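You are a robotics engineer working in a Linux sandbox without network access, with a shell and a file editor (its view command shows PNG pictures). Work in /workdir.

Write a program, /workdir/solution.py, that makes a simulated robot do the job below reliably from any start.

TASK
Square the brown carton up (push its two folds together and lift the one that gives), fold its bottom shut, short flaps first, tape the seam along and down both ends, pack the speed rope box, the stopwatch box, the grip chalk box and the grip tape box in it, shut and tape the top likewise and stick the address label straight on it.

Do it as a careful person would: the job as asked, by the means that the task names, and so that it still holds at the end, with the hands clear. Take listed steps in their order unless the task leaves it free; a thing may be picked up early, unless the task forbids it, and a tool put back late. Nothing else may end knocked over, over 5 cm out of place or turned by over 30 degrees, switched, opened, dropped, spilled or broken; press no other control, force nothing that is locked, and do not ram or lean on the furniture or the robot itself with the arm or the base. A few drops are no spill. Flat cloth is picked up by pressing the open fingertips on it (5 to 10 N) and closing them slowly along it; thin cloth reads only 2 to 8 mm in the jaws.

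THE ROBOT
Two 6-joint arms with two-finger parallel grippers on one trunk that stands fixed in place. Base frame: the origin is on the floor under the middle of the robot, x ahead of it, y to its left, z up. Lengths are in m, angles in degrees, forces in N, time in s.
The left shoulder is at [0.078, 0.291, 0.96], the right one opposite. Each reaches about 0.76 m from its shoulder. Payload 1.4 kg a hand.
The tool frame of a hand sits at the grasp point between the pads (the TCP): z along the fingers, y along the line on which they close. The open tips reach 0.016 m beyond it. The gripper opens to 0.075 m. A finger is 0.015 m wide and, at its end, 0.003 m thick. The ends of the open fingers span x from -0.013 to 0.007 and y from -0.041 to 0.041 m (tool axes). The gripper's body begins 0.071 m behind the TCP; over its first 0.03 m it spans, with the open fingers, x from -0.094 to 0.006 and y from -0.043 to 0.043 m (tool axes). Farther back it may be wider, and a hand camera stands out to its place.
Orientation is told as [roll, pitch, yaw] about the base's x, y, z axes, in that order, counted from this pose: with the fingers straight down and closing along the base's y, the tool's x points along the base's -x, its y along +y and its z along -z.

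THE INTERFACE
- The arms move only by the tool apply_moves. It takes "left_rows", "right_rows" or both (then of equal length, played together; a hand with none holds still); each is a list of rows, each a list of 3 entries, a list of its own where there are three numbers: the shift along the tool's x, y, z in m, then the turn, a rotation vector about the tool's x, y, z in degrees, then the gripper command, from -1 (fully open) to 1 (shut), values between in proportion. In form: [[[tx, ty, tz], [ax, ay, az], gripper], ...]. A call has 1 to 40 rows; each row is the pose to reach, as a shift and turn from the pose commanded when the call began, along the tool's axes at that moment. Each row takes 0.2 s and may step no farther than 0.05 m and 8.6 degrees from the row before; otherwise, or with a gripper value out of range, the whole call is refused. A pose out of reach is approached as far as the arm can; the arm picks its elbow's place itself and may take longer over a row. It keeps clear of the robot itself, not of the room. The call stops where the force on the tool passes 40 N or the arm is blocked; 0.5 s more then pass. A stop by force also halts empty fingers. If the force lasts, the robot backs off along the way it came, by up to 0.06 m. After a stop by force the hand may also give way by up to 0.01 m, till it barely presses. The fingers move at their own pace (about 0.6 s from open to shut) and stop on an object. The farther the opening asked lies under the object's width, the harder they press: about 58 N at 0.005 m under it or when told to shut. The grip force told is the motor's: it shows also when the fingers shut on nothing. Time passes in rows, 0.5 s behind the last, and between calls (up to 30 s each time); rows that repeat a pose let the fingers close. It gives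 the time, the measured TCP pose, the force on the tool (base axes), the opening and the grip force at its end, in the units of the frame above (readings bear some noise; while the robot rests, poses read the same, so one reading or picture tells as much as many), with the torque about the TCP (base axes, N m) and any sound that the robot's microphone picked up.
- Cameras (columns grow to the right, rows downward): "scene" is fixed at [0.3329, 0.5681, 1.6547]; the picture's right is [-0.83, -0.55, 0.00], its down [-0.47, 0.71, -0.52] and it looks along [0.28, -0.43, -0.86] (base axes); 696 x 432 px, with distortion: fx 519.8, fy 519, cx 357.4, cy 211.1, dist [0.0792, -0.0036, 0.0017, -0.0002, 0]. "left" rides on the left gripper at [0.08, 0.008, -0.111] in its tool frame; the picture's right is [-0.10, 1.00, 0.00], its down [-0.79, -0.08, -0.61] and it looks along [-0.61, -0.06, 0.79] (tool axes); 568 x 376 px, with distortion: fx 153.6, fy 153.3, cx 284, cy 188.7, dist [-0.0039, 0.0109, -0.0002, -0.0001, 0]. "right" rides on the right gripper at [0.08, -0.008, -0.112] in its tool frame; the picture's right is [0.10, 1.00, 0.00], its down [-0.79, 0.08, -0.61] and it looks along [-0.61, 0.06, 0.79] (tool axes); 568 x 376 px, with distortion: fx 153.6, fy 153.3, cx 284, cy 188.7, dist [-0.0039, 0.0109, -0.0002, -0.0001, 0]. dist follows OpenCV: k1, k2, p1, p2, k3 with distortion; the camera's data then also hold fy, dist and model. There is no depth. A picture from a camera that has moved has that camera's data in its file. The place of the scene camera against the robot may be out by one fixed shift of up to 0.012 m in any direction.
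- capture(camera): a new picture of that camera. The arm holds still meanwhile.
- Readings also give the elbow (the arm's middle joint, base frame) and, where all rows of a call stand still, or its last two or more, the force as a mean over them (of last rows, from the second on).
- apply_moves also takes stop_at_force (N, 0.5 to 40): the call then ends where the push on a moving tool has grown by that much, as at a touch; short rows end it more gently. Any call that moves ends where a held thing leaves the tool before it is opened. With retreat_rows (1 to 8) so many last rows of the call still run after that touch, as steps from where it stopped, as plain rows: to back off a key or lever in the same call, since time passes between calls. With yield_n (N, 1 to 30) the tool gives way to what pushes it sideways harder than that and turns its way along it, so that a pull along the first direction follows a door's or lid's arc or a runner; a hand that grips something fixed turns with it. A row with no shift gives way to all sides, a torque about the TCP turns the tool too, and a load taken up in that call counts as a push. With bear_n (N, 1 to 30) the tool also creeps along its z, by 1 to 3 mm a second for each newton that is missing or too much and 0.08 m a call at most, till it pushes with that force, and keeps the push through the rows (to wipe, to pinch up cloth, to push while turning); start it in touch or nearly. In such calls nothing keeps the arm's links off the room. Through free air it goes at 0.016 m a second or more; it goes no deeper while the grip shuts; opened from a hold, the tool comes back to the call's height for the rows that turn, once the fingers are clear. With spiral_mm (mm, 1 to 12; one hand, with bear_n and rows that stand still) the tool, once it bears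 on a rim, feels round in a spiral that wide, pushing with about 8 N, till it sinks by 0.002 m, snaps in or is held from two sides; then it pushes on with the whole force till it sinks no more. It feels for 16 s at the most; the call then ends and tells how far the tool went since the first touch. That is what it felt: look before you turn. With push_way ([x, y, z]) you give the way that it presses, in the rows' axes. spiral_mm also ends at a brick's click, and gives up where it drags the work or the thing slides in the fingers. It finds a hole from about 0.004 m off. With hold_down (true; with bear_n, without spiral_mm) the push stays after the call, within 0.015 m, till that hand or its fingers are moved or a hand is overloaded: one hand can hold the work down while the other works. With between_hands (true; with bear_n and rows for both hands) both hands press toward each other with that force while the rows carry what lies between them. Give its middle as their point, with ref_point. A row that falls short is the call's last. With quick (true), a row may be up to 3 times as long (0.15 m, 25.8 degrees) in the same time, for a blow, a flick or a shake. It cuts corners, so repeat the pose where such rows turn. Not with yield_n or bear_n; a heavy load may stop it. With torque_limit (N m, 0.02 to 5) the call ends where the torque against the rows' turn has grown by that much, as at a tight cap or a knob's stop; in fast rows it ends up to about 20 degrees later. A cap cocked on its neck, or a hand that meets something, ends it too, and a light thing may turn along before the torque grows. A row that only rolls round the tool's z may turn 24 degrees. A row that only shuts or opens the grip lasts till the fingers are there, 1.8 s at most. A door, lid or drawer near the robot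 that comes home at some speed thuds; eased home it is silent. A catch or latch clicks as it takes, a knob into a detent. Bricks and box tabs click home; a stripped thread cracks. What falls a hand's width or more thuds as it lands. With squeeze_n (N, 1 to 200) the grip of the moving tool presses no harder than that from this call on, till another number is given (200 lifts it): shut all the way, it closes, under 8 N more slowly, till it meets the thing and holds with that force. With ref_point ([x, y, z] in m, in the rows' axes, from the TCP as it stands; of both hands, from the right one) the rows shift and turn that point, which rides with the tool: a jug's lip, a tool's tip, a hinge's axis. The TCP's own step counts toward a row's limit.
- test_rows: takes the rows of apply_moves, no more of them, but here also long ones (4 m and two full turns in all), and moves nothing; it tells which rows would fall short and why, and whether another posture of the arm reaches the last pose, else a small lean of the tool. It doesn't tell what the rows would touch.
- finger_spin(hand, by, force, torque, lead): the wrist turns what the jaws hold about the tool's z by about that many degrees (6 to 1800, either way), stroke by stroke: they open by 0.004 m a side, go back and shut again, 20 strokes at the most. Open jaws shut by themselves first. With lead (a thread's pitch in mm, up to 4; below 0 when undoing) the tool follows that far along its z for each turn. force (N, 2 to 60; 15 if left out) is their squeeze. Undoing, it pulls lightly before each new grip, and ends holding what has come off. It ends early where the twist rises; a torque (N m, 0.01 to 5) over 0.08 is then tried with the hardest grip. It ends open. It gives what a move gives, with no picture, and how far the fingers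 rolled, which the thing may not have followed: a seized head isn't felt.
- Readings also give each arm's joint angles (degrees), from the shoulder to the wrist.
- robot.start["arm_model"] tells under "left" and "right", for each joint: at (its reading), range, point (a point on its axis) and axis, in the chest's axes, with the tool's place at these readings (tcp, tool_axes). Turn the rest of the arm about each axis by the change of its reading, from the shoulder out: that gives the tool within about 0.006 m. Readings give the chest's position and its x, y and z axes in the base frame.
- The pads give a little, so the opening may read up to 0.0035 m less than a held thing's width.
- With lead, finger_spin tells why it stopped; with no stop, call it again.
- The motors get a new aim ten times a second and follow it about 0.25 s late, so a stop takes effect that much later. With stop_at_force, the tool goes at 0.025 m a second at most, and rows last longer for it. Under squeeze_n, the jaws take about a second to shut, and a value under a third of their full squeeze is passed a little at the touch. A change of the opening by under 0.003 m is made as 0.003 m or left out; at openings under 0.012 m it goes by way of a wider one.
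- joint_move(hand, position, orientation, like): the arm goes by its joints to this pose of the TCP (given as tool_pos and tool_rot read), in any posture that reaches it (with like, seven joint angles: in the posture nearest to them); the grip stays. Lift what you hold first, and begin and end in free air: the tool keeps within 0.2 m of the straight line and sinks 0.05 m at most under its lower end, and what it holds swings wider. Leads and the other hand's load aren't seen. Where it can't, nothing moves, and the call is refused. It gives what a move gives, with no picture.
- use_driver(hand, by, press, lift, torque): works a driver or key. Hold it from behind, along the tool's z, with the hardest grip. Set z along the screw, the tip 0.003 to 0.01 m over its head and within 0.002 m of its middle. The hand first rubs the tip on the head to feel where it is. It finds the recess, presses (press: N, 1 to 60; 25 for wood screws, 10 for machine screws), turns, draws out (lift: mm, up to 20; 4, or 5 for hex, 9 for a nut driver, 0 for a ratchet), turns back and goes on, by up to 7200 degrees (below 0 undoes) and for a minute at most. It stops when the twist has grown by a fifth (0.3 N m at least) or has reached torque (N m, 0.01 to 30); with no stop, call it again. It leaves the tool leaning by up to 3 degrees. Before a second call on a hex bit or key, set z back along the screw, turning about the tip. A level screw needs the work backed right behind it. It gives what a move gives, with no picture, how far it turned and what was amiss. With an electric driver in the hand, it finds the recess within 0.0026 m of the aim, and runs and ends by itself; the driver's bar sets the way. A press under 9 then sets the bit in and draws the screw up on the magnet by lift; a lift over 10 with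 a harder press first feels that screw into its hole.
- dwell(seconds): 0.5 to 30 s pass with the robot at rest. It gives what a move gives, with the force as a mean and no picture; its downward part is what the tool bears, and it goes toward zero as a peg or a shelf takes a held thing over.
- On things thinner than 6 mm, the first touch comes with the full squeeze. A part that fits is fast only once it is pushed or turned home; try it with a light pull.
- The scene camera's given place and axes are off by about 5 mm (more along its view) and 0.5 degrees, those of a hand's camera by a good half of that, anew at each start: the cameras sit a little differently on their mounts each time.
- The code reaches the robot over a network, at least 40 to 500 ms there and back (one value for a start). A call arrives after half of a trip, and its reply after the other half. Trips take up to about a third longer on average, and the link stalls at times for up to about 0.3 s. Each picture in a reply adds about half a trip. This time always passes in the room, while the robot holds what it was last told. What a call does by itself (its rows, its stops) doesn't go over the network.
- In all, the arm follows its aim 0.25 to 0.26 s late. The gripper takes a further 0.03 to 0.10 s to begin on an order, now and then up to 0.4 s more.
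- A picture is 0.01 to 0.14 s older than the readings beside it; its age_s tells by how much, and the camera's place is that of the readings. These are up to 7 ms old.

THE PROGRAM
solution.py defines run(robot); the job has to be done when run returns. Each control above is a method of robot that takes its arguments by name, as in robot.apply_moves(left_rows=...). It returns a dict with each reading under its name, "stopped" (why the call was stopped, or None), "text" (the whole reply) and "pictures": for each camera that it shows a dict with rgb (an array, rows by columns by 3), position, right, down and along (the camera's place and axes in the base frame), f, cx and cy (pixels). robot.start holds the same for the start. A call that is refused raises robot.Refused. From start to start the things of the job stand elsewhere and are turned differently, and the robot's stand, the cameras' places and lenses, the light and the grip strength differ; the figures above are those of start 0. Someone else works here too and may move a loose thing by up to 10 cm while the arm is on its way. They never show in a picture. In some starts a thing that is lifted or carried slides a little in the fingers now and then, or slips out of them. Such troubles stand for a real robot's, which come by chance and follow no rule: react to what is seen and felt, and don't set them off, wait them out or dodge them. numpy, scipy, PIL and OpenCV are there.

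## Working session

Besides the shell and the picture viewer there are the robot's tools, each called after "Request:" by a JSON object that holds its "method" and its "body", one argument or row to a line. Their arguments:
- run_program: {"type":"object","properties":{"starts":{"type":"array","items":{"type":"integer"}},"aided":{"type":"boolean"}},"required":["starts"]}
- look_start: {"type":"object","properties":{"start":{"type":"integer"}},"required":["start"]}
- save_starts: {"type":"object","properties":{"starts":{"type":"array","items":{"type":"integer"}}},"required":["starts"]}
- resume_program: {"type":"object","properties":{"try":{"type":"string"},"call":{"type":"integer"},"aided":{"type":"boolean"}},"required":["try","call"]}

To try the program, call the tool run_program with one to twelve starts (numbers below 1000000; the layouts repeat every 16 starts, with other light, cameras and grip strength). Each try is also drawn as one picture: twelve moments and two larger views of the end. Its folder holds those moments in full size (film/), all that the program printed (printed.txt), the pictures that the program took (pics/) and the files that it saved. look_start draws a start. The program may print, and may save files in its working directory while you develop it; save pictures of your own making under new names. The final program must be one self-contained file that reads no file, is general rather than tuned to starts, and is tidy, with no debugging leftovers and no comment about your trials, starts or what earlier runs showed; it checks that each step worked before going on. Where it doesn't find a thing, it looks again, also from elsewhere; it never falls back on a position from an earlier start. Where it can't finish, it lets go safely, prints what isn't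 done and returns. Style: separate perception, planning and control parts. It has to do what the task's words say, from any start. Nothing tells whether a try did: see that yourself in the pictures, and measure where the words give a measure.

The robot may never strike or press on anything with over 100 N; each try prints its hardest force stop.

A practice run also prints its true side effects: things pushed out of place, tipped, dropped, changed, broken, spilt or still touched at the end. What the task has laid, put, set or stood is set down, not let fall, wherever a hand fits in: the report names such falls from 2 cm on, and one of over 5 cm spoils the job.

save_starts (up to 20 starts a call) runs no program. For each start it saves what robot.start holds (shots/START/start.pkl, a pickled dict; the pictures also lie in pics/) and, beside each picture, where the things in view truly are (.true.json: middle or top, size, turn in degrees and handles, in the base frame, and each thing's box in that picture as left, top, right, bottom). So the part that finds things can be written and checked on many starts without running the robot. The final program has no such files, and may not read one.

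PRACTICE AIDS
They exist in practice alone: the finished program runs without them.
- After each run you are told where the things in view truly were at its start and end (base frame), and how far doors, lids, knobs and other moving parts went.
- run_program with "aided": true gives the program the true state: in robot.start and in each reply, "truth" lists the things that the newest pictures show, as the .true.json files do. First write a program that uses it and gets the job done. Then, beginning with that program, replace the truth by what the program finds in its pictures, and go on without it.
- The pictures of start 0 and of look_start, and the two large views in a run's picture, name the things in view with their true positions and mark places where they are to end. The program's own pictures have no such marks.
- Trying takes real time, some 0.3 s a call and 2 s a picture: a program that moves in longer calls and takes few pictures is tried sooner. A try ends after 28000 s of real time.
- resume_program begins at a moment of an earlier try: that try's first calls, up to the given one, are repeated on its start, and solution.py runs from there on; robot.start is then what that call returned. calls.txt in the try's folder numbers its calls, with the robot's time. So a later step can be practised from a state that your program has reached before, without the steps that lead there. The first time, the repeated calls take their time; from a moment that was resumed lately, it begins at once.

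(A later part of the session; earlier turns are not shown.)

View /workdir/v/a.png

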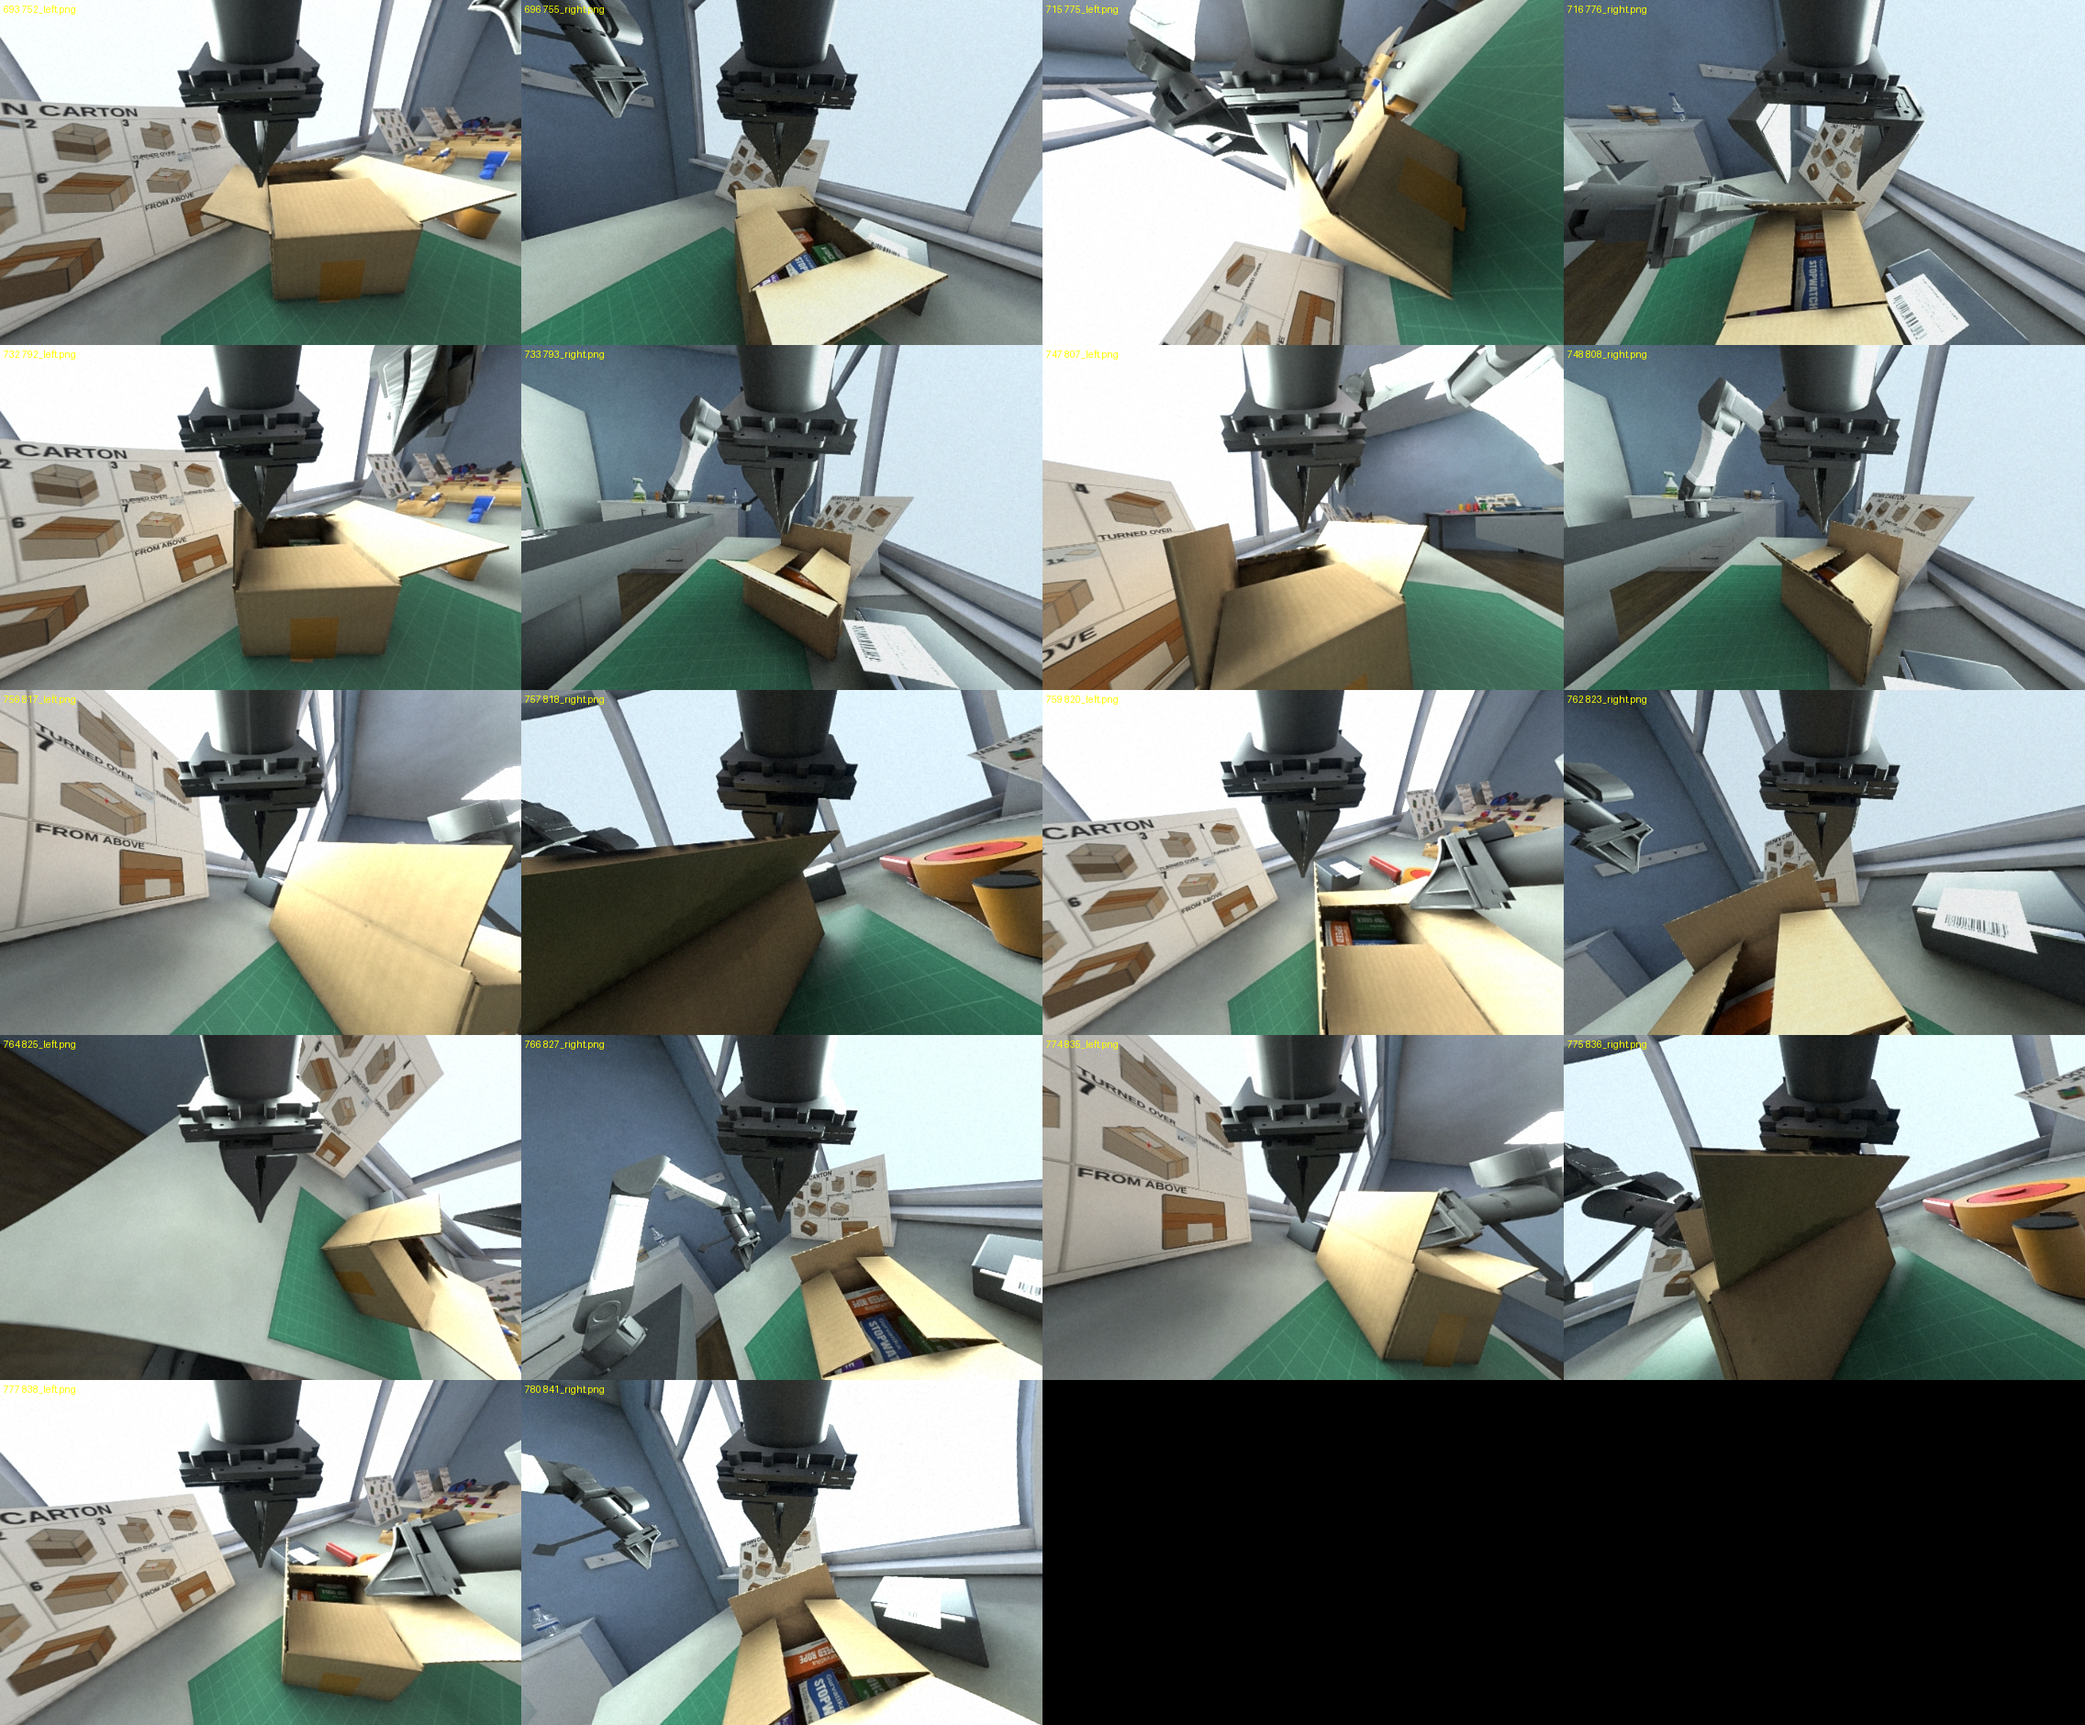

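```bash
cd /workdir/dev; cat /workdir/runs/120_start125/pics/792_left.json | head -c 900; echo; grep -n "class Camera" -A22 src/00_geometry.py; grep -n "^class View" -A16 src/08_seeing.py; grep -n "def loose_flaps" -A30 src/05_models.py; grep -n "def freedoms" -A8 src/05_models.py | tail -22; ls /workdir/runs/120_start125/pics | head -8
```

```text
{"position": [0.4012, 0.132, 0.9298], "right": [0.5677, 0.812, 0.1355], "down": [0.2039, -0.2982, 0.9325], "along": [0.7975, -0.5018, -0.3348], "f": 153.6, "cx": 284.0, "cy": 188.7, "fy": 153.3, "dist": [-0.0039, 0.0109, -0.0002, -0.0001, 0], "model": "radial", "age_s": 0.038}
224:class Camera:
225-    """The pose and the lens with which a picture was taken."""
226-
227-    def __init__(self, picture):
228-        u, _, v = np.linalg.svd(np.column_stack([picture["right"], picture["down"], picture["along"]]))
229-        self.pose = Pose(picture["position"], u @ v)
230-        self.K = np.array([[picture["f"], 0, picture["cx"]], [0, picture.get("fy", picture["f"]), picture["cy"]], [0, 0, 1]])
231-        self.dist = np.array(picture.get("dist", [0] * 5), float)
232-
233-    def project(self, points):
234-        """Pixels of these points; those far off the camera's axis come out far off the picture."""
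235-        c = self.pose.local(points)
236-        ahead = c[..., 2] > 0.35 * np.linalg.norm(c, axis=-1)
237-        x, y = np.moveaxis(c[..., :2] / np.where(ahead, c[..., 2], 1.0)[..., None], -1, 0)
238-        k1, k2, p1, p2, k3 = self.dist
239-        r = x * x + y * y
240-        gain = 1 + r * (k1 + r * (k2 + r * k3))
241-        u = x * gain + 2 * p1 * x * y + p2 * (r + 2 * x * x)
242-        v = y * gain + p1 * (r + 2 * y * y) + 2 * p2 * x * y
243-        pixels = np.stack([u * self.K[0, 0] + self.K[0, 2], v * self.K[1, 1] + self.K[1, 2]], -1)
244-        return np.where(ahead[..., None], pixels, -1e4)
245-
246-    def bearings(self, pixels):
38:class View(Camera):
39-    """A picture with its camera, and with what the robot itself covers in it."""
40-
41-    STEP, into_carton = 4, False
42-
43-    def __init__(self, picture, name):
44-        super().__init__(picture)
45-        self.name, self.rgb = name, np.ascontiguousarray(picture["rgb"], np.uint8)
46-        self.hidden = np.zeros(self.rgb.shape[:2], bool)
47-        self.angles, self.clear_to, self.neutral, self.cache = None, None, vec(-0.08, -0.02, 4.9), {}
48-
49-    def coarse_pixels(self):
50-        rows, columns = self.hidden.shape
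51-        return np.stack(np.meshgrid(np.arange(2, columns, self.STEP), np.arange(2, rows, self.STEP)), -1)
52-
53-    def coarse_rays(self):
54-        if "rays" not in self.cache:
285:    def loose_flaps(self):
286-        """The ranges in which the upper flaps may be found."""
287-        return dict.fromkeys(range(4), (-70, 90)) if self.stands() and not self.taped else {}
288-
289-    def likely_upsets(self):
290-        """Itself, and how it may lie after a mishap."""
291-        if abs(self.pose.R[2, 1]) > 0.9:
292-            return [self] + [self.sheared(shear, 3) for shear in (3.4, 25, 40, 55, 70, 82)]
293-        return [self]
294-
295-    def footing(self):
296-        return np.vstack([wall.corners() for wall in self.blocks()[:4]])
297-
298-    def surrounds(self, point):
299-        """Whether it stands on a shut bottom, and the point lies over that."""
300-        within = abs(self.pose.local(point)[:2]) < (self.LENGTH / 2, self.WIDTH / 2)
301-        return self.stands() and min(self.lower) > 80 and within.all()
302-
303-    def span(self, wall):
304-        return self.LENGTH if wall % 2 else self.WIDTH
305-
306-    def flap(self, wall, angle, end=1):
307-        turned = Pose(Z * self.HINGE[wall] * (end - 1), ry(90 - 90 * end) @ rx(-angle))
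308-        size = self.span(wall) - 0.008, self.BOARD, self.FLAP
309-        return Block(self.hinge(wall) @ turned @ Pose(Z * self.FLAP / 2), size, "card")
310-
311-    def blocks(self):
312-        walls = [Block(self.hinge(k) @ Pose(-Z * self.HINGE[k]), (self.span(k), self.BOARD, 2 * self.HINGE[k]), "card")
313-                 for k in range(4)]
314-        return (walls + [self.flap(k, angle) for k, angle in enumerate(self.upper)]
315-                + [self.flap(k, angle, -1) for k, angle in enumerate(self.lower)])
103:    def freedoms(self):
104-        """By about how much each argument of `varied` may be off."""
105-        return 0.008, 0.008, 5
106-
107-    def hull(self):
108-        """Blocks that cover all of it."""
109-        return self.blocks()
110-
111-    def marks(self):
--
277:    def freedoms(self):
278-        return (0.008, 0.008, 5, 6 if self.limp() else 1.5) + (0.1 if self.taped else 2,) * 4
279-
280-    def other_shapes(self):
281-        shapes = [self.sheared(np.clip(self.shear + change, 4, 140), 3)
282-                  for change in (-36, -26, -16, -8, 8, 16, 26, 36) if self.limp()]
283-        return shapes + [shape.varied(*(self.hinge(1).p - shape.hinge(1).p)[:2], 0) for shape in shapes]
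284-
285-    def loose_flaps(self):
000_left.json
000_left.png
000_right.json
000_right.png
000_scene.json
000_scene.png
002_left.json
002_left.png
```

```bash
cd /workdir/dev; wc -l src/*; cat src/30_control*
```

```text
   251 src/00_geometry.py
   350 src/05_models.py
   355 src/08_seeing.py
   173 src/10_calibration.py
   108 src/12_tracking.py
   430 src/20_gestures.py
   266 src/25_planning.py
   244 src/30_control.py
   321 src/35_worker.py
  1041 src/40_skills.py
    21 src/60_job.py
  3560 total


# =====================================================================================
# Control: motion of the two hands
# =====================================================================================

class Hands:
    """Moves the hands along paths of true poses, making up for the joints' offsets, give and friction."""

    FRICTION, LOAD_FRICTION = vec(0.45, 0.33, 0.3, 0.75, 0.7, 0.75), 0.17
    STIFFNESS, GREATEST_GIVE = np.radians(vec(80, 80, 80, 10, 10, 10)), vec(9.6, 9.6, 9.6, 13, 25, 13)

    def __init__(self, robot):
        self.robot, self.reading, self.heard, self.times_blocked = robot, robot.start, [], 0
        self.arms = {hand: Arm(hand) for hand in HANDS}
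        self.sent = {hand: self.read_pose(hand) for hand in HANDS}
        self.jaws = {hand: WIDE for hand in HANDS}
        self.load = {hand: None for hand in HANDS}
        self.aim, self.lead, self.trim, self.push = {}, {}, {}, {}
        self.calm_at = dict.fromkeys(HANDS, 0.0)
        for hand, arm in self.arms.items():
            arm.mount = arm.nominal_mount = self.sent[hand].inverse() @ Camera(robot.start["pictures"][hand]).pose
            self.aim_at_rest(hand)

    # ---- readings

    def call(self, control, **arguments):
        reply = getattr(self.robot, control)(**arguments)
        if "left_tool_pos" in reply:
            self.reading = reply
        self.heard += [word for line in re.findall(r"heard: (.*)", reply["text"]) for word in re.findall(r"\w+", line)]
        return reply

    def read_pose(self, hand):
        return Pose(self.reading[hand + "_tool_pos"], from_rpy(*self.reading[hand + "_tool_rot"]))

    def readings(self, hand):
        return np.delete(np.array(self.reading[hand + "_joint angles"], float), 2)

    def opening(self, hand):
        return self.reading[hand + "_width"]

    def torques(self, hand, angles, wrench):
        """The joints' torques that exert this wrench and bear what the hand carries."""
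        arm = self.arms[hand]
        if self.load[hand]:
            weight, centre = self.load[hand]
            wrench = wrench + weight * np.r_[Z, np.cross(arm.tool(angles).R @ centre, Z)]
        return arm.jacobian(angles).T @ wrench

    def angles(self, hand):
        """The joints' true angles."""
        arm = self.arms[hand]
        angles = self.readings(hand) + arm.offsets
        return angles - arm.FLEX * (arm.weight(angles) + self.torques(hand, angles, self.push[hand]))

    def pose(self, hand):
        """Where the tool truly is."""
        return self.arms[hand].tool(self.angles(hand))

    def target(self, hand):
        """Where the tool was last told to be."""
        return self.arms[hand].tool(self.aim[hand])

    def lag(self, hand):
        """By how much the fingertips fall short of their target."""
        return self.target(hand).at(TIP) - self.pose(hand).at(TIP)

    def picture(self, hand):
        """A view from a hand's camera, with the robot's own parts marked in it. A stretched arm takes time to come to rest."""
        if self.reading["clock"] < self.calm_at[hand]:
            self.call("dwell", seconds=2)
        view, arm, other = View(self.call("capture", camera=hand)["pictures"][hand], hand), self.arms[hand], OTHER[hand]
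        view.angles, view.pose = self.angles(hand) - arm.offsets, self.pose(hand) @ arm.mount
        view.hidden = gripper_mask(view, arm, self.opening(hand))
        own = arm_balls(arm, self.angles(hand), self.opening(hand))[-11:]
        view.mark_robot(np.vstack([own, arm_balls(self.arms[other], self.angles(other), self.opening(other))]))
        return view

    # ---- motion

    def aim_at_rest(self, hand):
        self.lead[hand], self.trim[hand], self.push[hand] = np.zeros((3, 6))
        self.aim[hand] = self.angles(hand)

    def order(self, hand, angles, wrench):
        """The readings to ask for, friction aside, to stand at these angles with this wrench; and the friction there."""
        arm, torques = self.arms[hand], self.torques(hand, angles, wrench)
        borne = arm.weight(angles) + torques
        return (angles - arm.offsets + arm.FLEX * borne + torques / self.STIFFNESS,
                self.FRICTION + self.LOAD_FRICTION * abs(borne) / self.STIFFNESS)

    def bearable(self, hand, angles, wrench):
        """As much of the wrench as the joints can exert without the robot taking the arm for blocked."""
        idle, friction = self.order(hand, angles, np.zeros(6))
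        give = (1 + self.LOAD_FRICTION) * abs(self.order(hand, angles, wrench)[0] - idle)
        return wrench / max(1, (give / (self.GREATEST_GIVE - friction)).max())

    def play(self, tracks, rest, keeps, options):
        """Plays tracks of (angles, jaws, wrench), one entry a row, for one hand or both together."""
        rows, stretched = {}, [hand for hand in tracks if min(self.aim[hand][2], *(row[0][2] for row in tracks[hand])) < 45]
        for hand, track in tracks.items():
            arm, lead, trim = self.arms[hand], self.lead[hand], self.trim[hand]
            last, rows[hand] = self.order(hand, self.aim[hand], self.push[hand])[0], []
            for angles, jaws, wrench in track + track[-1:] * rest:
                order, friction = self.order(hand, angles, wrench)
                lead = np.clip(lead + 6 * (order - last), -friction, friction)
                trim, last = trim * np.exp(-abs(order - last) / 12), order
                rows[hand].append((arm.nominal(np.clip(order + lead + trim, arm.LOW + 0.3, arm.HIGH - 0.3)), jaws))
            self.aim[hand], self.lead[hand], self.trim[hand], self.push[hand] = angles, lead, trim, wrench
        rows = [dict(zip(tracks, row)) for row in zip(*rows.values())]
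        while rows:
            rows = self.spaced(rows)
            rows = self.send(rows[:40], keeps, options) + rows[40:]
        self.calm_at.update(dict.fromkeys(stretched, self.reading["clock"] + 1.5))

    def spaced(self, rows):
        """The rows, with as many put between them as it takes to keep the steps short."""
        spaced, last = [], dict(self.sent)
        for row in rows:
            parts = int(max(max(np.divide(last[hand].gap(pose), (0.048, 8.3))) for hand, (pose, _) in row.items())) + 1
            spaced += [{hand: (last[hand].blend(pose, k / parts), jaws) for hand, (pose, jaws) in row.items()}
                       for k in range(1, parts + 1)]
            last.update({hand: pose for hand, (pose, _) in row.items()})
        return spaced

    def send(self, rows, keeps, options):
        """Makes one call. Returns the rows that are left if it was stopped for a thing that has not really left the jaws."""
        arguments, openings = {}, {hand: self.opening(hand) for hand in HANDS}
        rows = [{hand: row.get(hand, (self.sent[hand], self.jaws[hand])) for hand in rows[0]} for row in rows]
        for hand in rows[0]:
            back = self.sent[hand].inverse()
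            moves = [(back @ row[hand][0], np.clip(1 - 2 * row[hand][1] / WIDE, -1, 1)) for row in rows]
            arguments[hand + "_rows"] = [[move.p.tolist(), rotvec(move.R).tolist(), float(grip)] for move, grip in moves]
            self.sent[hand], self.jaws[hand] = rows[-1][hand]
        try:
            reply = self.call("apply_moves", **arguments, **options)
            trouble = reply["stopped"] or "out of reach" in reply["text"] and "a pose was out of reach"
        except self.robot.Refused as refusal:
            trouble = str(refusal)
        if not trouble:
            return []
        standing = {hand: (self.sent[hand], self.jaws[hand]) for hand in HANDS if self.push[hand].any()}
        for hand in HANDS:
            self.resync(hand)
        slip = re.search(r"row (\d+) \((\w+) hand\): the held thing left", trouble)
        if slip and max(0, self.opening(slip[2])) > keeps * openings[slip[2]] - 0.0005:
            return [standing | row for row in rows[min(int(slip[1]), len(rows) - 1):]]
        for hand in HANDS:
            self.aim_at_rest(hand)
        self.times_blocked += "blocked" in trouble
        raise Failed(trouble)

    def resync(self, hand):
        """Makes the commanded pose known again after a call that ended early."""
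        pose = self.read_pose(hand)
        with contextlib.suppress(self.robot.Refused):
            self.call("joint_move", hand=hand, position=pose.p.tolist(), orientation=to_rpy(pose.R).tolist(),
                      like=list(self.reading[hand + "_joint angles"]))
        self.sent[hand] = pose

    def follow(self, speed=0.12, spin=30.0, rest=1, curved=False, keeps=0.8, options=None, **paths):
        """Moves through waypoints (poses or Ways), given per hand; both hands keep in step.

        Legs are straight, or with `curved` straight in joint space. A thing counts as held while the jaws keep the share `keeps`
        of their opening."""
        tracks = {hand: [] for hand in paths}
        state = {hand: (self.target(hand), self.aim[hand], self.jaws[hand], self.push[hand]) for hand in paths}
        for ways in zip(*paths.values()):
            goal, count = {}, 1
            for hand, way in zip(paths, ways):
                way = way if isinstance(way, Way) else Way(way)
                before, angles_before, jaws, wrench_before = state[hand]
                pose = way.pose_for(self.arms[hand]) if way.pose else before
                angles = self.reach(hand, pose) if way.pose else angles_before
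                wrench = wrench_before if way.push is None else np.r_[way.push, np.cross(pose.R @ way.at, way.push)]
                goal[hand] = (pose, angles, jaws if way.jaws is None else way.jaws, self.bearable(hand, angles, wrench))
                distance, angle = before.gap(pose)
                seconds = max(distance / speed, angle / spin, abs(angles - angles_before).max() / (1.5 * spin),
                              np.linalg.norm((wrench - wrench_before)[:3]) / 12)
                count = max(count, int(np.ceil(seconds / 0.2 - 1e-3)))
            for hand in paths:
                (a, qa, _, wa), (b, qb, jaws, wb) = state[hand], goal[hand]
                tracks[hand] += [(qa + t * (qb - qa) if curved or a is b else self.reach(hand, a.blend(b, t)),
                                  jaws, wa + t * (wb - wa)) for t in np.arange(1, count + 1) / count]
            state = goal
        for hand, track in tracks.items():
            (before, _, _), (angles, jaws, wrench) = ([(self.aim[hand], 0, 0)] + track)[-2:]
            track[-1:-1] = [(before + t * (angles - before), jaws, wrench) for t in (0.6, 0.88) if rest]
        self.play(tracks, rest, keeps, options or {})

    def reach(self, hand, pose):
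        angles = self.arms[hand].solve(pose)
        if self.arms[hand].margin(angles) < -4:
            raise Failed(f"the {hand} hand cannot reach {np.round(pose.p, 3).tolist()}")
        return angles

    def move(self, hand, *waypoints, **settings):
        self.follow(**{hand: waypoints}, **settings)

    def together(self, *moments, **settings):
        """Moves through moments, each of which gives the waypoints of the hands by name."""
        self.follow(**{hand: [moment[hand] for moment in moments] for hand in moments[0]}, **settings)

    def shift(self, hand, by, **settings):
        self.move(hand, self.arms[hand].eased(self.target(hand) + by), **settings)

    def settle(self, *hands, within=0.002):
        """In free air, trims away what the hands are off their targets."""
        for _ in range(3):
            off = [hand for hand in hands if np.linalg.norm(self.lag(hand)) > within]
            if not off:
                return
            for hand in off:
                error, friction = self.aim[hand] - self.angles(hand), self.order(hand, self.aim[hand], self.push[hand])[1]
                way, astray = np.sign(error), abs(error) > 0.12
                ahead = np.clip(way * (self.lead[hand] + self.trim[hand] + error), 0.8 * friction, friction + 1.5)
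                self.lead[hand] = np.where(astray, way * friction, self.lead[hand])
                self.trim[hand] = np.where(astray, way * (ahead - friction), self.trim[hand])
            self.follow(**{hand: [Way()] for hand in off})

    def relieve(self, hand):
        """Stops the hand pressing on whatever holds it off its target; returns whether anything did."""
        lag = self.lag(hand)
        if np.linalg.norm(lag) > 0.008:
            self.move(hand, Way(self.target(hand) - lag + 0.002 * unit(lag), push=FREE), speed=0.05, rest=2)
        return np.linalg.norm(lag) > 0.008

    def lower(self, hand, way):
        """Goes to a waypoint bit by bit, and stays where something bears the hand first; returns whether it got there."""
        start, goal = self.target(hand), way.pose_for(self.arms[hand])
        for share in np.linspace(0, 1, 2 + int(start.gap(goal)[0] / 0.011))[1:]:
            self.move(hand, start.blend(goal, share), speed=0.04, rest=2)
            if self.lag(hand)[2] < -0.007 and self.relieve(hand):
                return False
        return True

    def set_jaws(self, hand, *openings):
        self.move(hand, *[Way(jaws=opening) for opening in openings], rest=3)

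    def grip(self, hand, squeeze):
        """Shuts the jaws with this force and returns the opening at which they stopped."""
        self.move(hand, Way(jaws=SHUT), rest=6, keeps=0, options={"squeeze_n": squeeze})
        return self.opening(hand)
```

```bash
cd /workdir/dev; cat src/35_worker*
```

```text
# =====================================================================================
# Control: going about, looking, taking and setting down
# =====================================================================================

# Joint angles for the survey, the same for both arms, and what is added to them from round to round.
SURVEY = [(5, 10, 85, 80, 90, 0), (-20, 35, 75, 60, 55, 10), (-15, 15, 115, 25, 110, -35), (0, -10, 130, 55, 65, -45),
          (15, 45, 55, 80, 80, -85), (28, 20, 100, 75, 100, -10), (20, 35, 90, 35, 85, 45), (5, 45, 65, 75, 120, 80),
          (-25, 10, 115, 65, 125, -10), (-5, 55, 40, 85, 85, -15), (15, -15, 120, 75, 90, 10), (-15, 10, 85, 65, 90, 0)]
SURVEY_CHANGES = [(0, 0, 0, 0, 0, 0), (-3, -3, -3, -2, -8, 12), (-2, -5, 0, -6, 8, -12)]


class Cargo:
    """A thing in the jaws, in the tool's frame, with the opening that it gave and the place that it was taken from."""

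    def __init__(self, name, origin, grasp, width):
        self.name, self.origin, self.width = name, origin, width
        self.thing = origin.but(pose=grasp.inverse())

    @property
    def grasp(self):
        return self.thing.pose.inverse()


class Worker:
    """Joins eyes, plans and hands, and keeps what is known of the things."""

    def __init__(self, robot):
        self.hands, self.things = Hands(robot), {}
        self.planner = Planner(self.hands.arms, self.things)
        self.cargo, self.pinching, self.homes, self.packed = {}, set(), {}, {}
        self.fumbled = set()
        self.lens, self.neutral = {}, {}

    @property
    def carton(self):
        return self.things["carton"]

    def idle(self, hand):
        return hand not in self.cargo and hand not in self.pinching and not self.hands.push[hand].any()

    def until(self, done, act, what, tries=3):
        """Acts until it is seen to be done; picks itself up after mishaps."""
        for _ in range(tries):
            if done():
                return
            try:
                act()
            except Failed as mishap:
                print(f"While trying to {what}: {mishap}")
                self.recover()
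        if not done():
            raise Failed(f"could not {what}")

    def recover(self):
        """Takes the hands off all but what they still carry, and looks at the carton and at all that they may have moved."""
        dropped, places = [], [self.hands.pose(hand).p for hand in HANDS if self.hands.pose(hand).p[2] < 0.88]
        beside = [name for name in ("tape gun", *Box.KINDS)
                  if self.things.get(name) and any(np.linalg.norm(self.things[name].pose.p - place) < 0.18 for place in places)]
        for hand in sorted(("right", "left"), key=self.pinching.__contains__):
            if hand in self.cargo and not self.holds(hand):
                cargo, tool = self.cargo[hand], self.hands.pose(hand)
                dropped.append(cargo.name)
                self.release(hand, cargo.origin.put(*tool.at(cargo.thing.pose.p)[:2], (tool @ cargo.thing.pose).yaw))
            with contextlib.suppress(Failed):
                self.back_off(hand)
        with contextlib.suppress(Failed):
            self.look("carton", *self.carton.likely_upsets(), flaps=self.carton.loose_flaps())
        for name in dropped:
            thing = self.things[name]
            if isinstance(thing, Box) and self.carton.surrounds(thing.pose.p):
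                self.stow(thing.but(pose=thing.pose + 0.008 * Z))
                with contextlib.suppress(Failed):
                    self.look_inside()
            else:
                self.find_dropped(name, thing)
        for name in beside:
            self.find_dropped(name, self.things[name])

    def back_off(self, hand):
        hands = self.hands
        hands.move(hand, Way(push=FREE))
        hands.relieve(hand)
        if hand not in self.cargo:
            hands.load[hand] = None
            self.pinching.discard(hand)
            if hands.opening(hand) > 0.001:
                hands.set_jaws(hand, min(WIDE, hands.opening(hand) + 0.012))
        tool = hands.target(hand)
        if tool.p[2] < 0.98:
            hands.move(hand, Way(tool) + (0.05 * Z - 0.03 * tool.R[:, 2]), speed=0.06)

    # ---- free motion

    def limbs(self):
        hands = self.hands
        return {hand: Limb(hands.arms[hand], hands.aim[hand],
                           hands.jaws[hand] if hand not in self.cargo else self.cargo[hand].width,
                           thing_balls(self.cargo[hand].thing) if hand in self.cargo else NOTHING) for hand in HANDS}

    def go(self, **ways):
        """Takes the hands through free air to these waypoints; an idle hand makes room."""
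        hands = self.hands
        goals = {hand: hands.reach(hand, way.pose_for(hands.arms[hand])) for hand, way in ways.items()}
        limbs = self.limbs()
        plan, slack = self.planner.routes(limbs, goals)
        for hand in set(HANDS) - set(ways):
            crowded = apart(limbs[hand].balls(), limbs[OTHER[hand]].at(goals[OTHER[hand]]).balls()) < 0.12
            if (slack < 0 or crowded) and self.idle(hand) and abs(limbs[hand].angles - PARK).max() > 1:
                roomy = self.planner.routes(limbs, {hand: PARK, **goals})
                plan, slack = roomy if roomy[1] > min(slack, 0) - 0.005 else (plan, slack)
        if slack < -0.035:
            raise Failed("there is no free way for the hands")
        for hand, postures in plan:
            path = [Way(hands.arms[hand].tool(posture), push=FREE) for posture in postures]
            jaws = ways[hand].jaws if hand in ways and hand not in self.cargo else None
            hands.move(hand, *path, Way(jaws=jaws), curved=True, speed=0.12 if hand in self.cargo else 0.2, spin=40, rest=2)

    def take_posture(self, **postures):
        self.go(**{hand: Way(self.hands.arms[hand].tool(posture)) for hand, posture in postures.items()})

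    def park(self, *hands):
        self.take_posture(**dict.fromkeys(hands, PARK))

    # ---- looking

    def survey(self):
        """Looks at the table from many postures, calibrates the arms and finds all things; looks again while one is missing."""
        hands, views = self.hands, []
        for change in SURVEY_CHANGES:
            for posture in np.add(SURVEY, change):
                hands.follow(speed=0.2, spin=40, rest=4, curved=True,
                             **{hand: [hands.arms[hand].tool(posture)] for hand in HANDS})
                views += [hands.picture(hand) for hand in HANDS]
            self.stock(views)
            missing = [name for name in ("carton", "mat", "tape gun", "label feeder", *Box.KINDS) if not self.things.get(name)]
            if not missing:
                return
        raise Failed(f"the {missing[0]} is nowhere to be seen")

    def stock(self, views):
        for view in views:
            self.lens[view.name] = copy.copy(view)
            self.lens[view.name].clear_to = np.where(view.hidden, 0, 9).astype(np.float32)
        for hand in HANDS:
            self.neutral[hand] = np.median(np.vstack([view.table_tints() for view in views if view.name == hand]), 0)
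        for view in views:
            view.balance(self.neutral[view.name])
        self.things.update(take_stock(self.hands.arms, views))
        for hand in HANDS:
            self.hands.aim_at_rest(hand)

    def picture(self, hand):
        view = self.hands.picture(hand)
        view.balance(self.neutral[hand], hulls(self.in_sight(None)))
        return view

    def view(self, hand, points, hiding, earlier=(), facing=None):
        """A picture of these points; an idle hand first goes where it sees them well, and otherwise than the earlier views."""
        if self.idle(hand):
            limbs = self.limbs()
            posture = self.planner.lookout(limbs[hand], limbs[OTHER[hand]], self.lens[hand], points, hiding,
                                           [view.pose.p for view in earlier], facing)
            if posture is not limbs[hand].angles:
                self.take_posture(**{hand: posture})
        return self.picture(hand)

    def in_sight(self, name):
        """All other things that may hide the named one."""
        held = [cargo.thing.but(pose=self.hands.pose(hand) @ cargo.thing.pose)
                for hand, cargo in self.cargo.items() if cargo.name != name]
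        return self.planner.others(name) + held + [box.but(pose=self.carton.pose @ box.pose) for box in self.packed.values()]

    def look(self, name, *guesses, hands=HANDS, views=(), flaps=None, turned=30):
        """Finds a thing anew, at one of the guesses or around the first, and looks again from elsewhere until it has."""
        guesses, views, earlier = guesses or (self.things[name],), list(views), []
        self.things[name] = guesses[0]
        for extent, turns in ((0.12, turned), (0.12, turned), (0.2, max(turned, 90)), (0.35, 180)):
            known = self.in_sight(name)
            if not views or extent > 0.12:
                idle = [hand for hand in hands if self.idle(hand)]
                for hand in [*hands, *idle * (len(idle) < len(hands))]:
                    views.append(self.view(hand, guesses[0].corners(), hulls(known), earlier + views))
            found = recognise(guesses, views, known, extent, turns, flaps or {})
            if found:
                self.things[name] = found
                return found
            if extent > 0.12:
                hands = HANDS
            else:
                earlier, views = earlier + views, []
        raise Failed(f"the {name} is nowhere to be seen")

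    def confirm(self, name, *hands):
        """Makes sure, from where the hands are about to take hold, that the thing has not been moved."""
        before, poses = self.things[name], [self.hands.target(hand) for hand in hands]
        found = self.look(name, hands=hands, views=[self.picture(hand) for hand in hands])
        distance, angle = found.pose.gap(before.pose)
        if distance > 0.015 or angle > 10:
            raise Failed(f"the {name} has been moved")
        if any(pose.gap(self.hands.target(hand))[0] > 0.001 for hand, pose in zip(hands, poses)):
            self.go(**{hand: Way(pose) for hand, pose in zip(hands, poses)})
        return found

    def sees_cargo(self, hand, views):
        """Whether the views show the thing in the jaws; takes over how it lies there."""
        cargo = self.cargo[hand]
        found = fit_in_hand(cargo.thing, self.hands.pose(hand), views, hulls(self.in_sight(cargo.name)))
        cargo.thing = found or cargo.thing
        return found is not None

    def check_cargo(self, hand, views):
        """Returns the grasp as it now is."""
        if not self.holds(hand):
            raise Failed(f"the {self.cargo[hand].name} has slipped out of the fingers")
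        self.sees_cargo(hand, views)
        return self.cargo[hand].grasp

    def sees_tape(self):
        """Whether the tape is seen to run along the seam and well down both end walls."""
        carton, hiding = self.carton, hulls(self.in_sight("carton"))
        views = [self.view(hand, tape_track(carton, stretch)[0].reshape(-1, 3), hiding, facing=carton.pose.R @ facing)
                 for hand, stretch, facing in (("right", (0.105, 0.15), X), ("left", (-0.15, 0.1), unit(Z - X)))]
        return bare_length(self.look("carton", views=views), views, hiding) < 0.012

    def look_inside(self):
        """Finds out, from above, how the packed boxes lie; looks elsewhere for the last one if it is not among them."""
        self.go(right=Packing(self.carton).way_out()[-1])
        views = [self.picture("right"), self.view("left", self.carton.corners(), [])]
        carton = self.look("carton", hands=["left"], views=views)
        self.packed = fit_contents(carton, views[0], self.packed)
        name, box = [*self.packed.items()][-1]
        if box.filled < 0.15:
            del self.packed[name]
            self.find_dropped(name, self.homes[name].put(*carton.pose.at(box.pose.p)[:2], box.pose.yaw))

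    def find_dropped(self, name, guess):
        """Looks for a thing that has got loose; a box that lies in the carton counts as packed."""
        with contextlib.suppress(Failed):
            self.look(name, guess, turned=180)
        if isinstance(guess, Box) and self.carton.surrounds(self.things[name].pose.p):
            self.stow(self.things[name])

    def finish(self):
        """Sets down whatever is still held, and takes the hands clear."""
        for hand in HANDS:
            with contextlib.suppress(Failed):
                if not self.idle(hand):
                    self.back_off(hand)
                if hand in self.cargo:
                    self.put_back(hand)
        with contextlib.suppress(Failed):
            self.park(*HANDS)

    # ---- taking and setting down

    def holds(self, hand):
        return self.hands.opening(hand) > 0.5 * self.cargo[hand].width - 0.002

    def descend(self, hand, pose, back, within=0.002):
        """Brings the hand exactly to a pose, from this far back."""
        hands = self.hands
        hands.move(hand, Way(pose) + back, rest=2)
        hands.settle(hand, within=within)
        hands.move(hand, pose, speed=0.05, rest=2)
        if -hands.lag(hand) @ unit(back) > 0.008 or np.linalg.norm(hands.lag(hand)) > 0.016:
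            raise Failed("the fingers met something")

    def pick(self, hand, name, grasp, width, squeeze, back=Z):
        """Takes hold of a thing; the grasp is a waypoint in its frame."""
        self.go(**{hand: Way(self.things[name].pose @ grasp.pose, grasp.jaws) + 0.09 * back})
        thing = self.confirm(name, hand)
        self.descend(hand, thing.pose @ grasp.pose, 0.04 * back, 0.006 if isinstance(thing, Box) else 0.002)
        opening = self.hands.grip(hand, squeeze)
        if not width - 0.008 < opening < width + 0.012:
            raise Failed(f"the fingers did not get hold of the {name}")
        self.homes.setdefault(name, thing)
        self.cargo[hand], self.things[name] = Cargo(name, thing, grasp.pose, opening), None
        self.hands.load[hand] = thing.WEIGHT, grasp.pose.local(thing.CENTRE_OF_MASS)

    def release(self, hand, thing):
        self.things[self.cargo.pop(hand).name], self.hands.load[hand] = thing, None

    def stow(self, box):
        """From now on the box belongs to the carton's contents."""
        self.packed[box.name], self.things[box.name] = box.but(pose=self.carton.pose.inverse() @ box.pose), None

    def set_down(self, hand, thing, jaws):
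        """Lowers what the hand holds from just above this place, lets go of it and rises."""
        hands, pose = self.hands, thing.pose @ self.cargo[hand].grasp
        hands.lower(hand, Way(pose + 0.002 * Z))
        self.release(hand, thing)
        hands.move(hand, hands.target(hand) - 0.002 * Z, Way(jaws=jaws), rest=4)
        hands.move(hand, Way(hands.target(hand)) + 0.07 * Z)

    def carry(self, hand, thing, jaws):
        """Carries what the hand holds to this place, low over the table, and sets it down."""
        self.hands.shift(hand, 0.03 * Z)
        self.go(**{hand: Way(thing.pose @ self.cargo[hand].grasp) + 0.03 * Z})
        self.set_down(hand, thing, jaws)

    def put_back(self, hand):
        self.carry(hand, self.cargo[hand].origin, min(WIDE, self.cargo[hand].width + 0.03))

    def pinch(self, hand, pose, back, jaws=0.05, squeeze=30):
        """Takes hold of a flap at this pose, coming from so far back."""
        way = Way(pose, jaws)
        self.go(**{hand: way + (back + max(0, 0.05 - back[2]) * Z)})
        self.hands.move(hand, way + back, way, speed=0.06, rest=2)
        self.close_on_flap(hand, squeeze)

    def close_on_flap(self, hand, squeeze, widest=0.01):
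        self.pinching.add(hand)
        if not 0.001 < self.hands.grip(hand, squeeze) < widest:
            raise Failed("the fingers did not get hold of the flap")

    def unpinch(self, hand, away, openings=(0.015, 0.03)):
        self.hands.move(hand, *[Way(jaws=opening, push=FREE) for opening in openings], rest=2)
        self.pinching.discard(hand)
        self.hands.shift(hand, away, speed=0.08)
```

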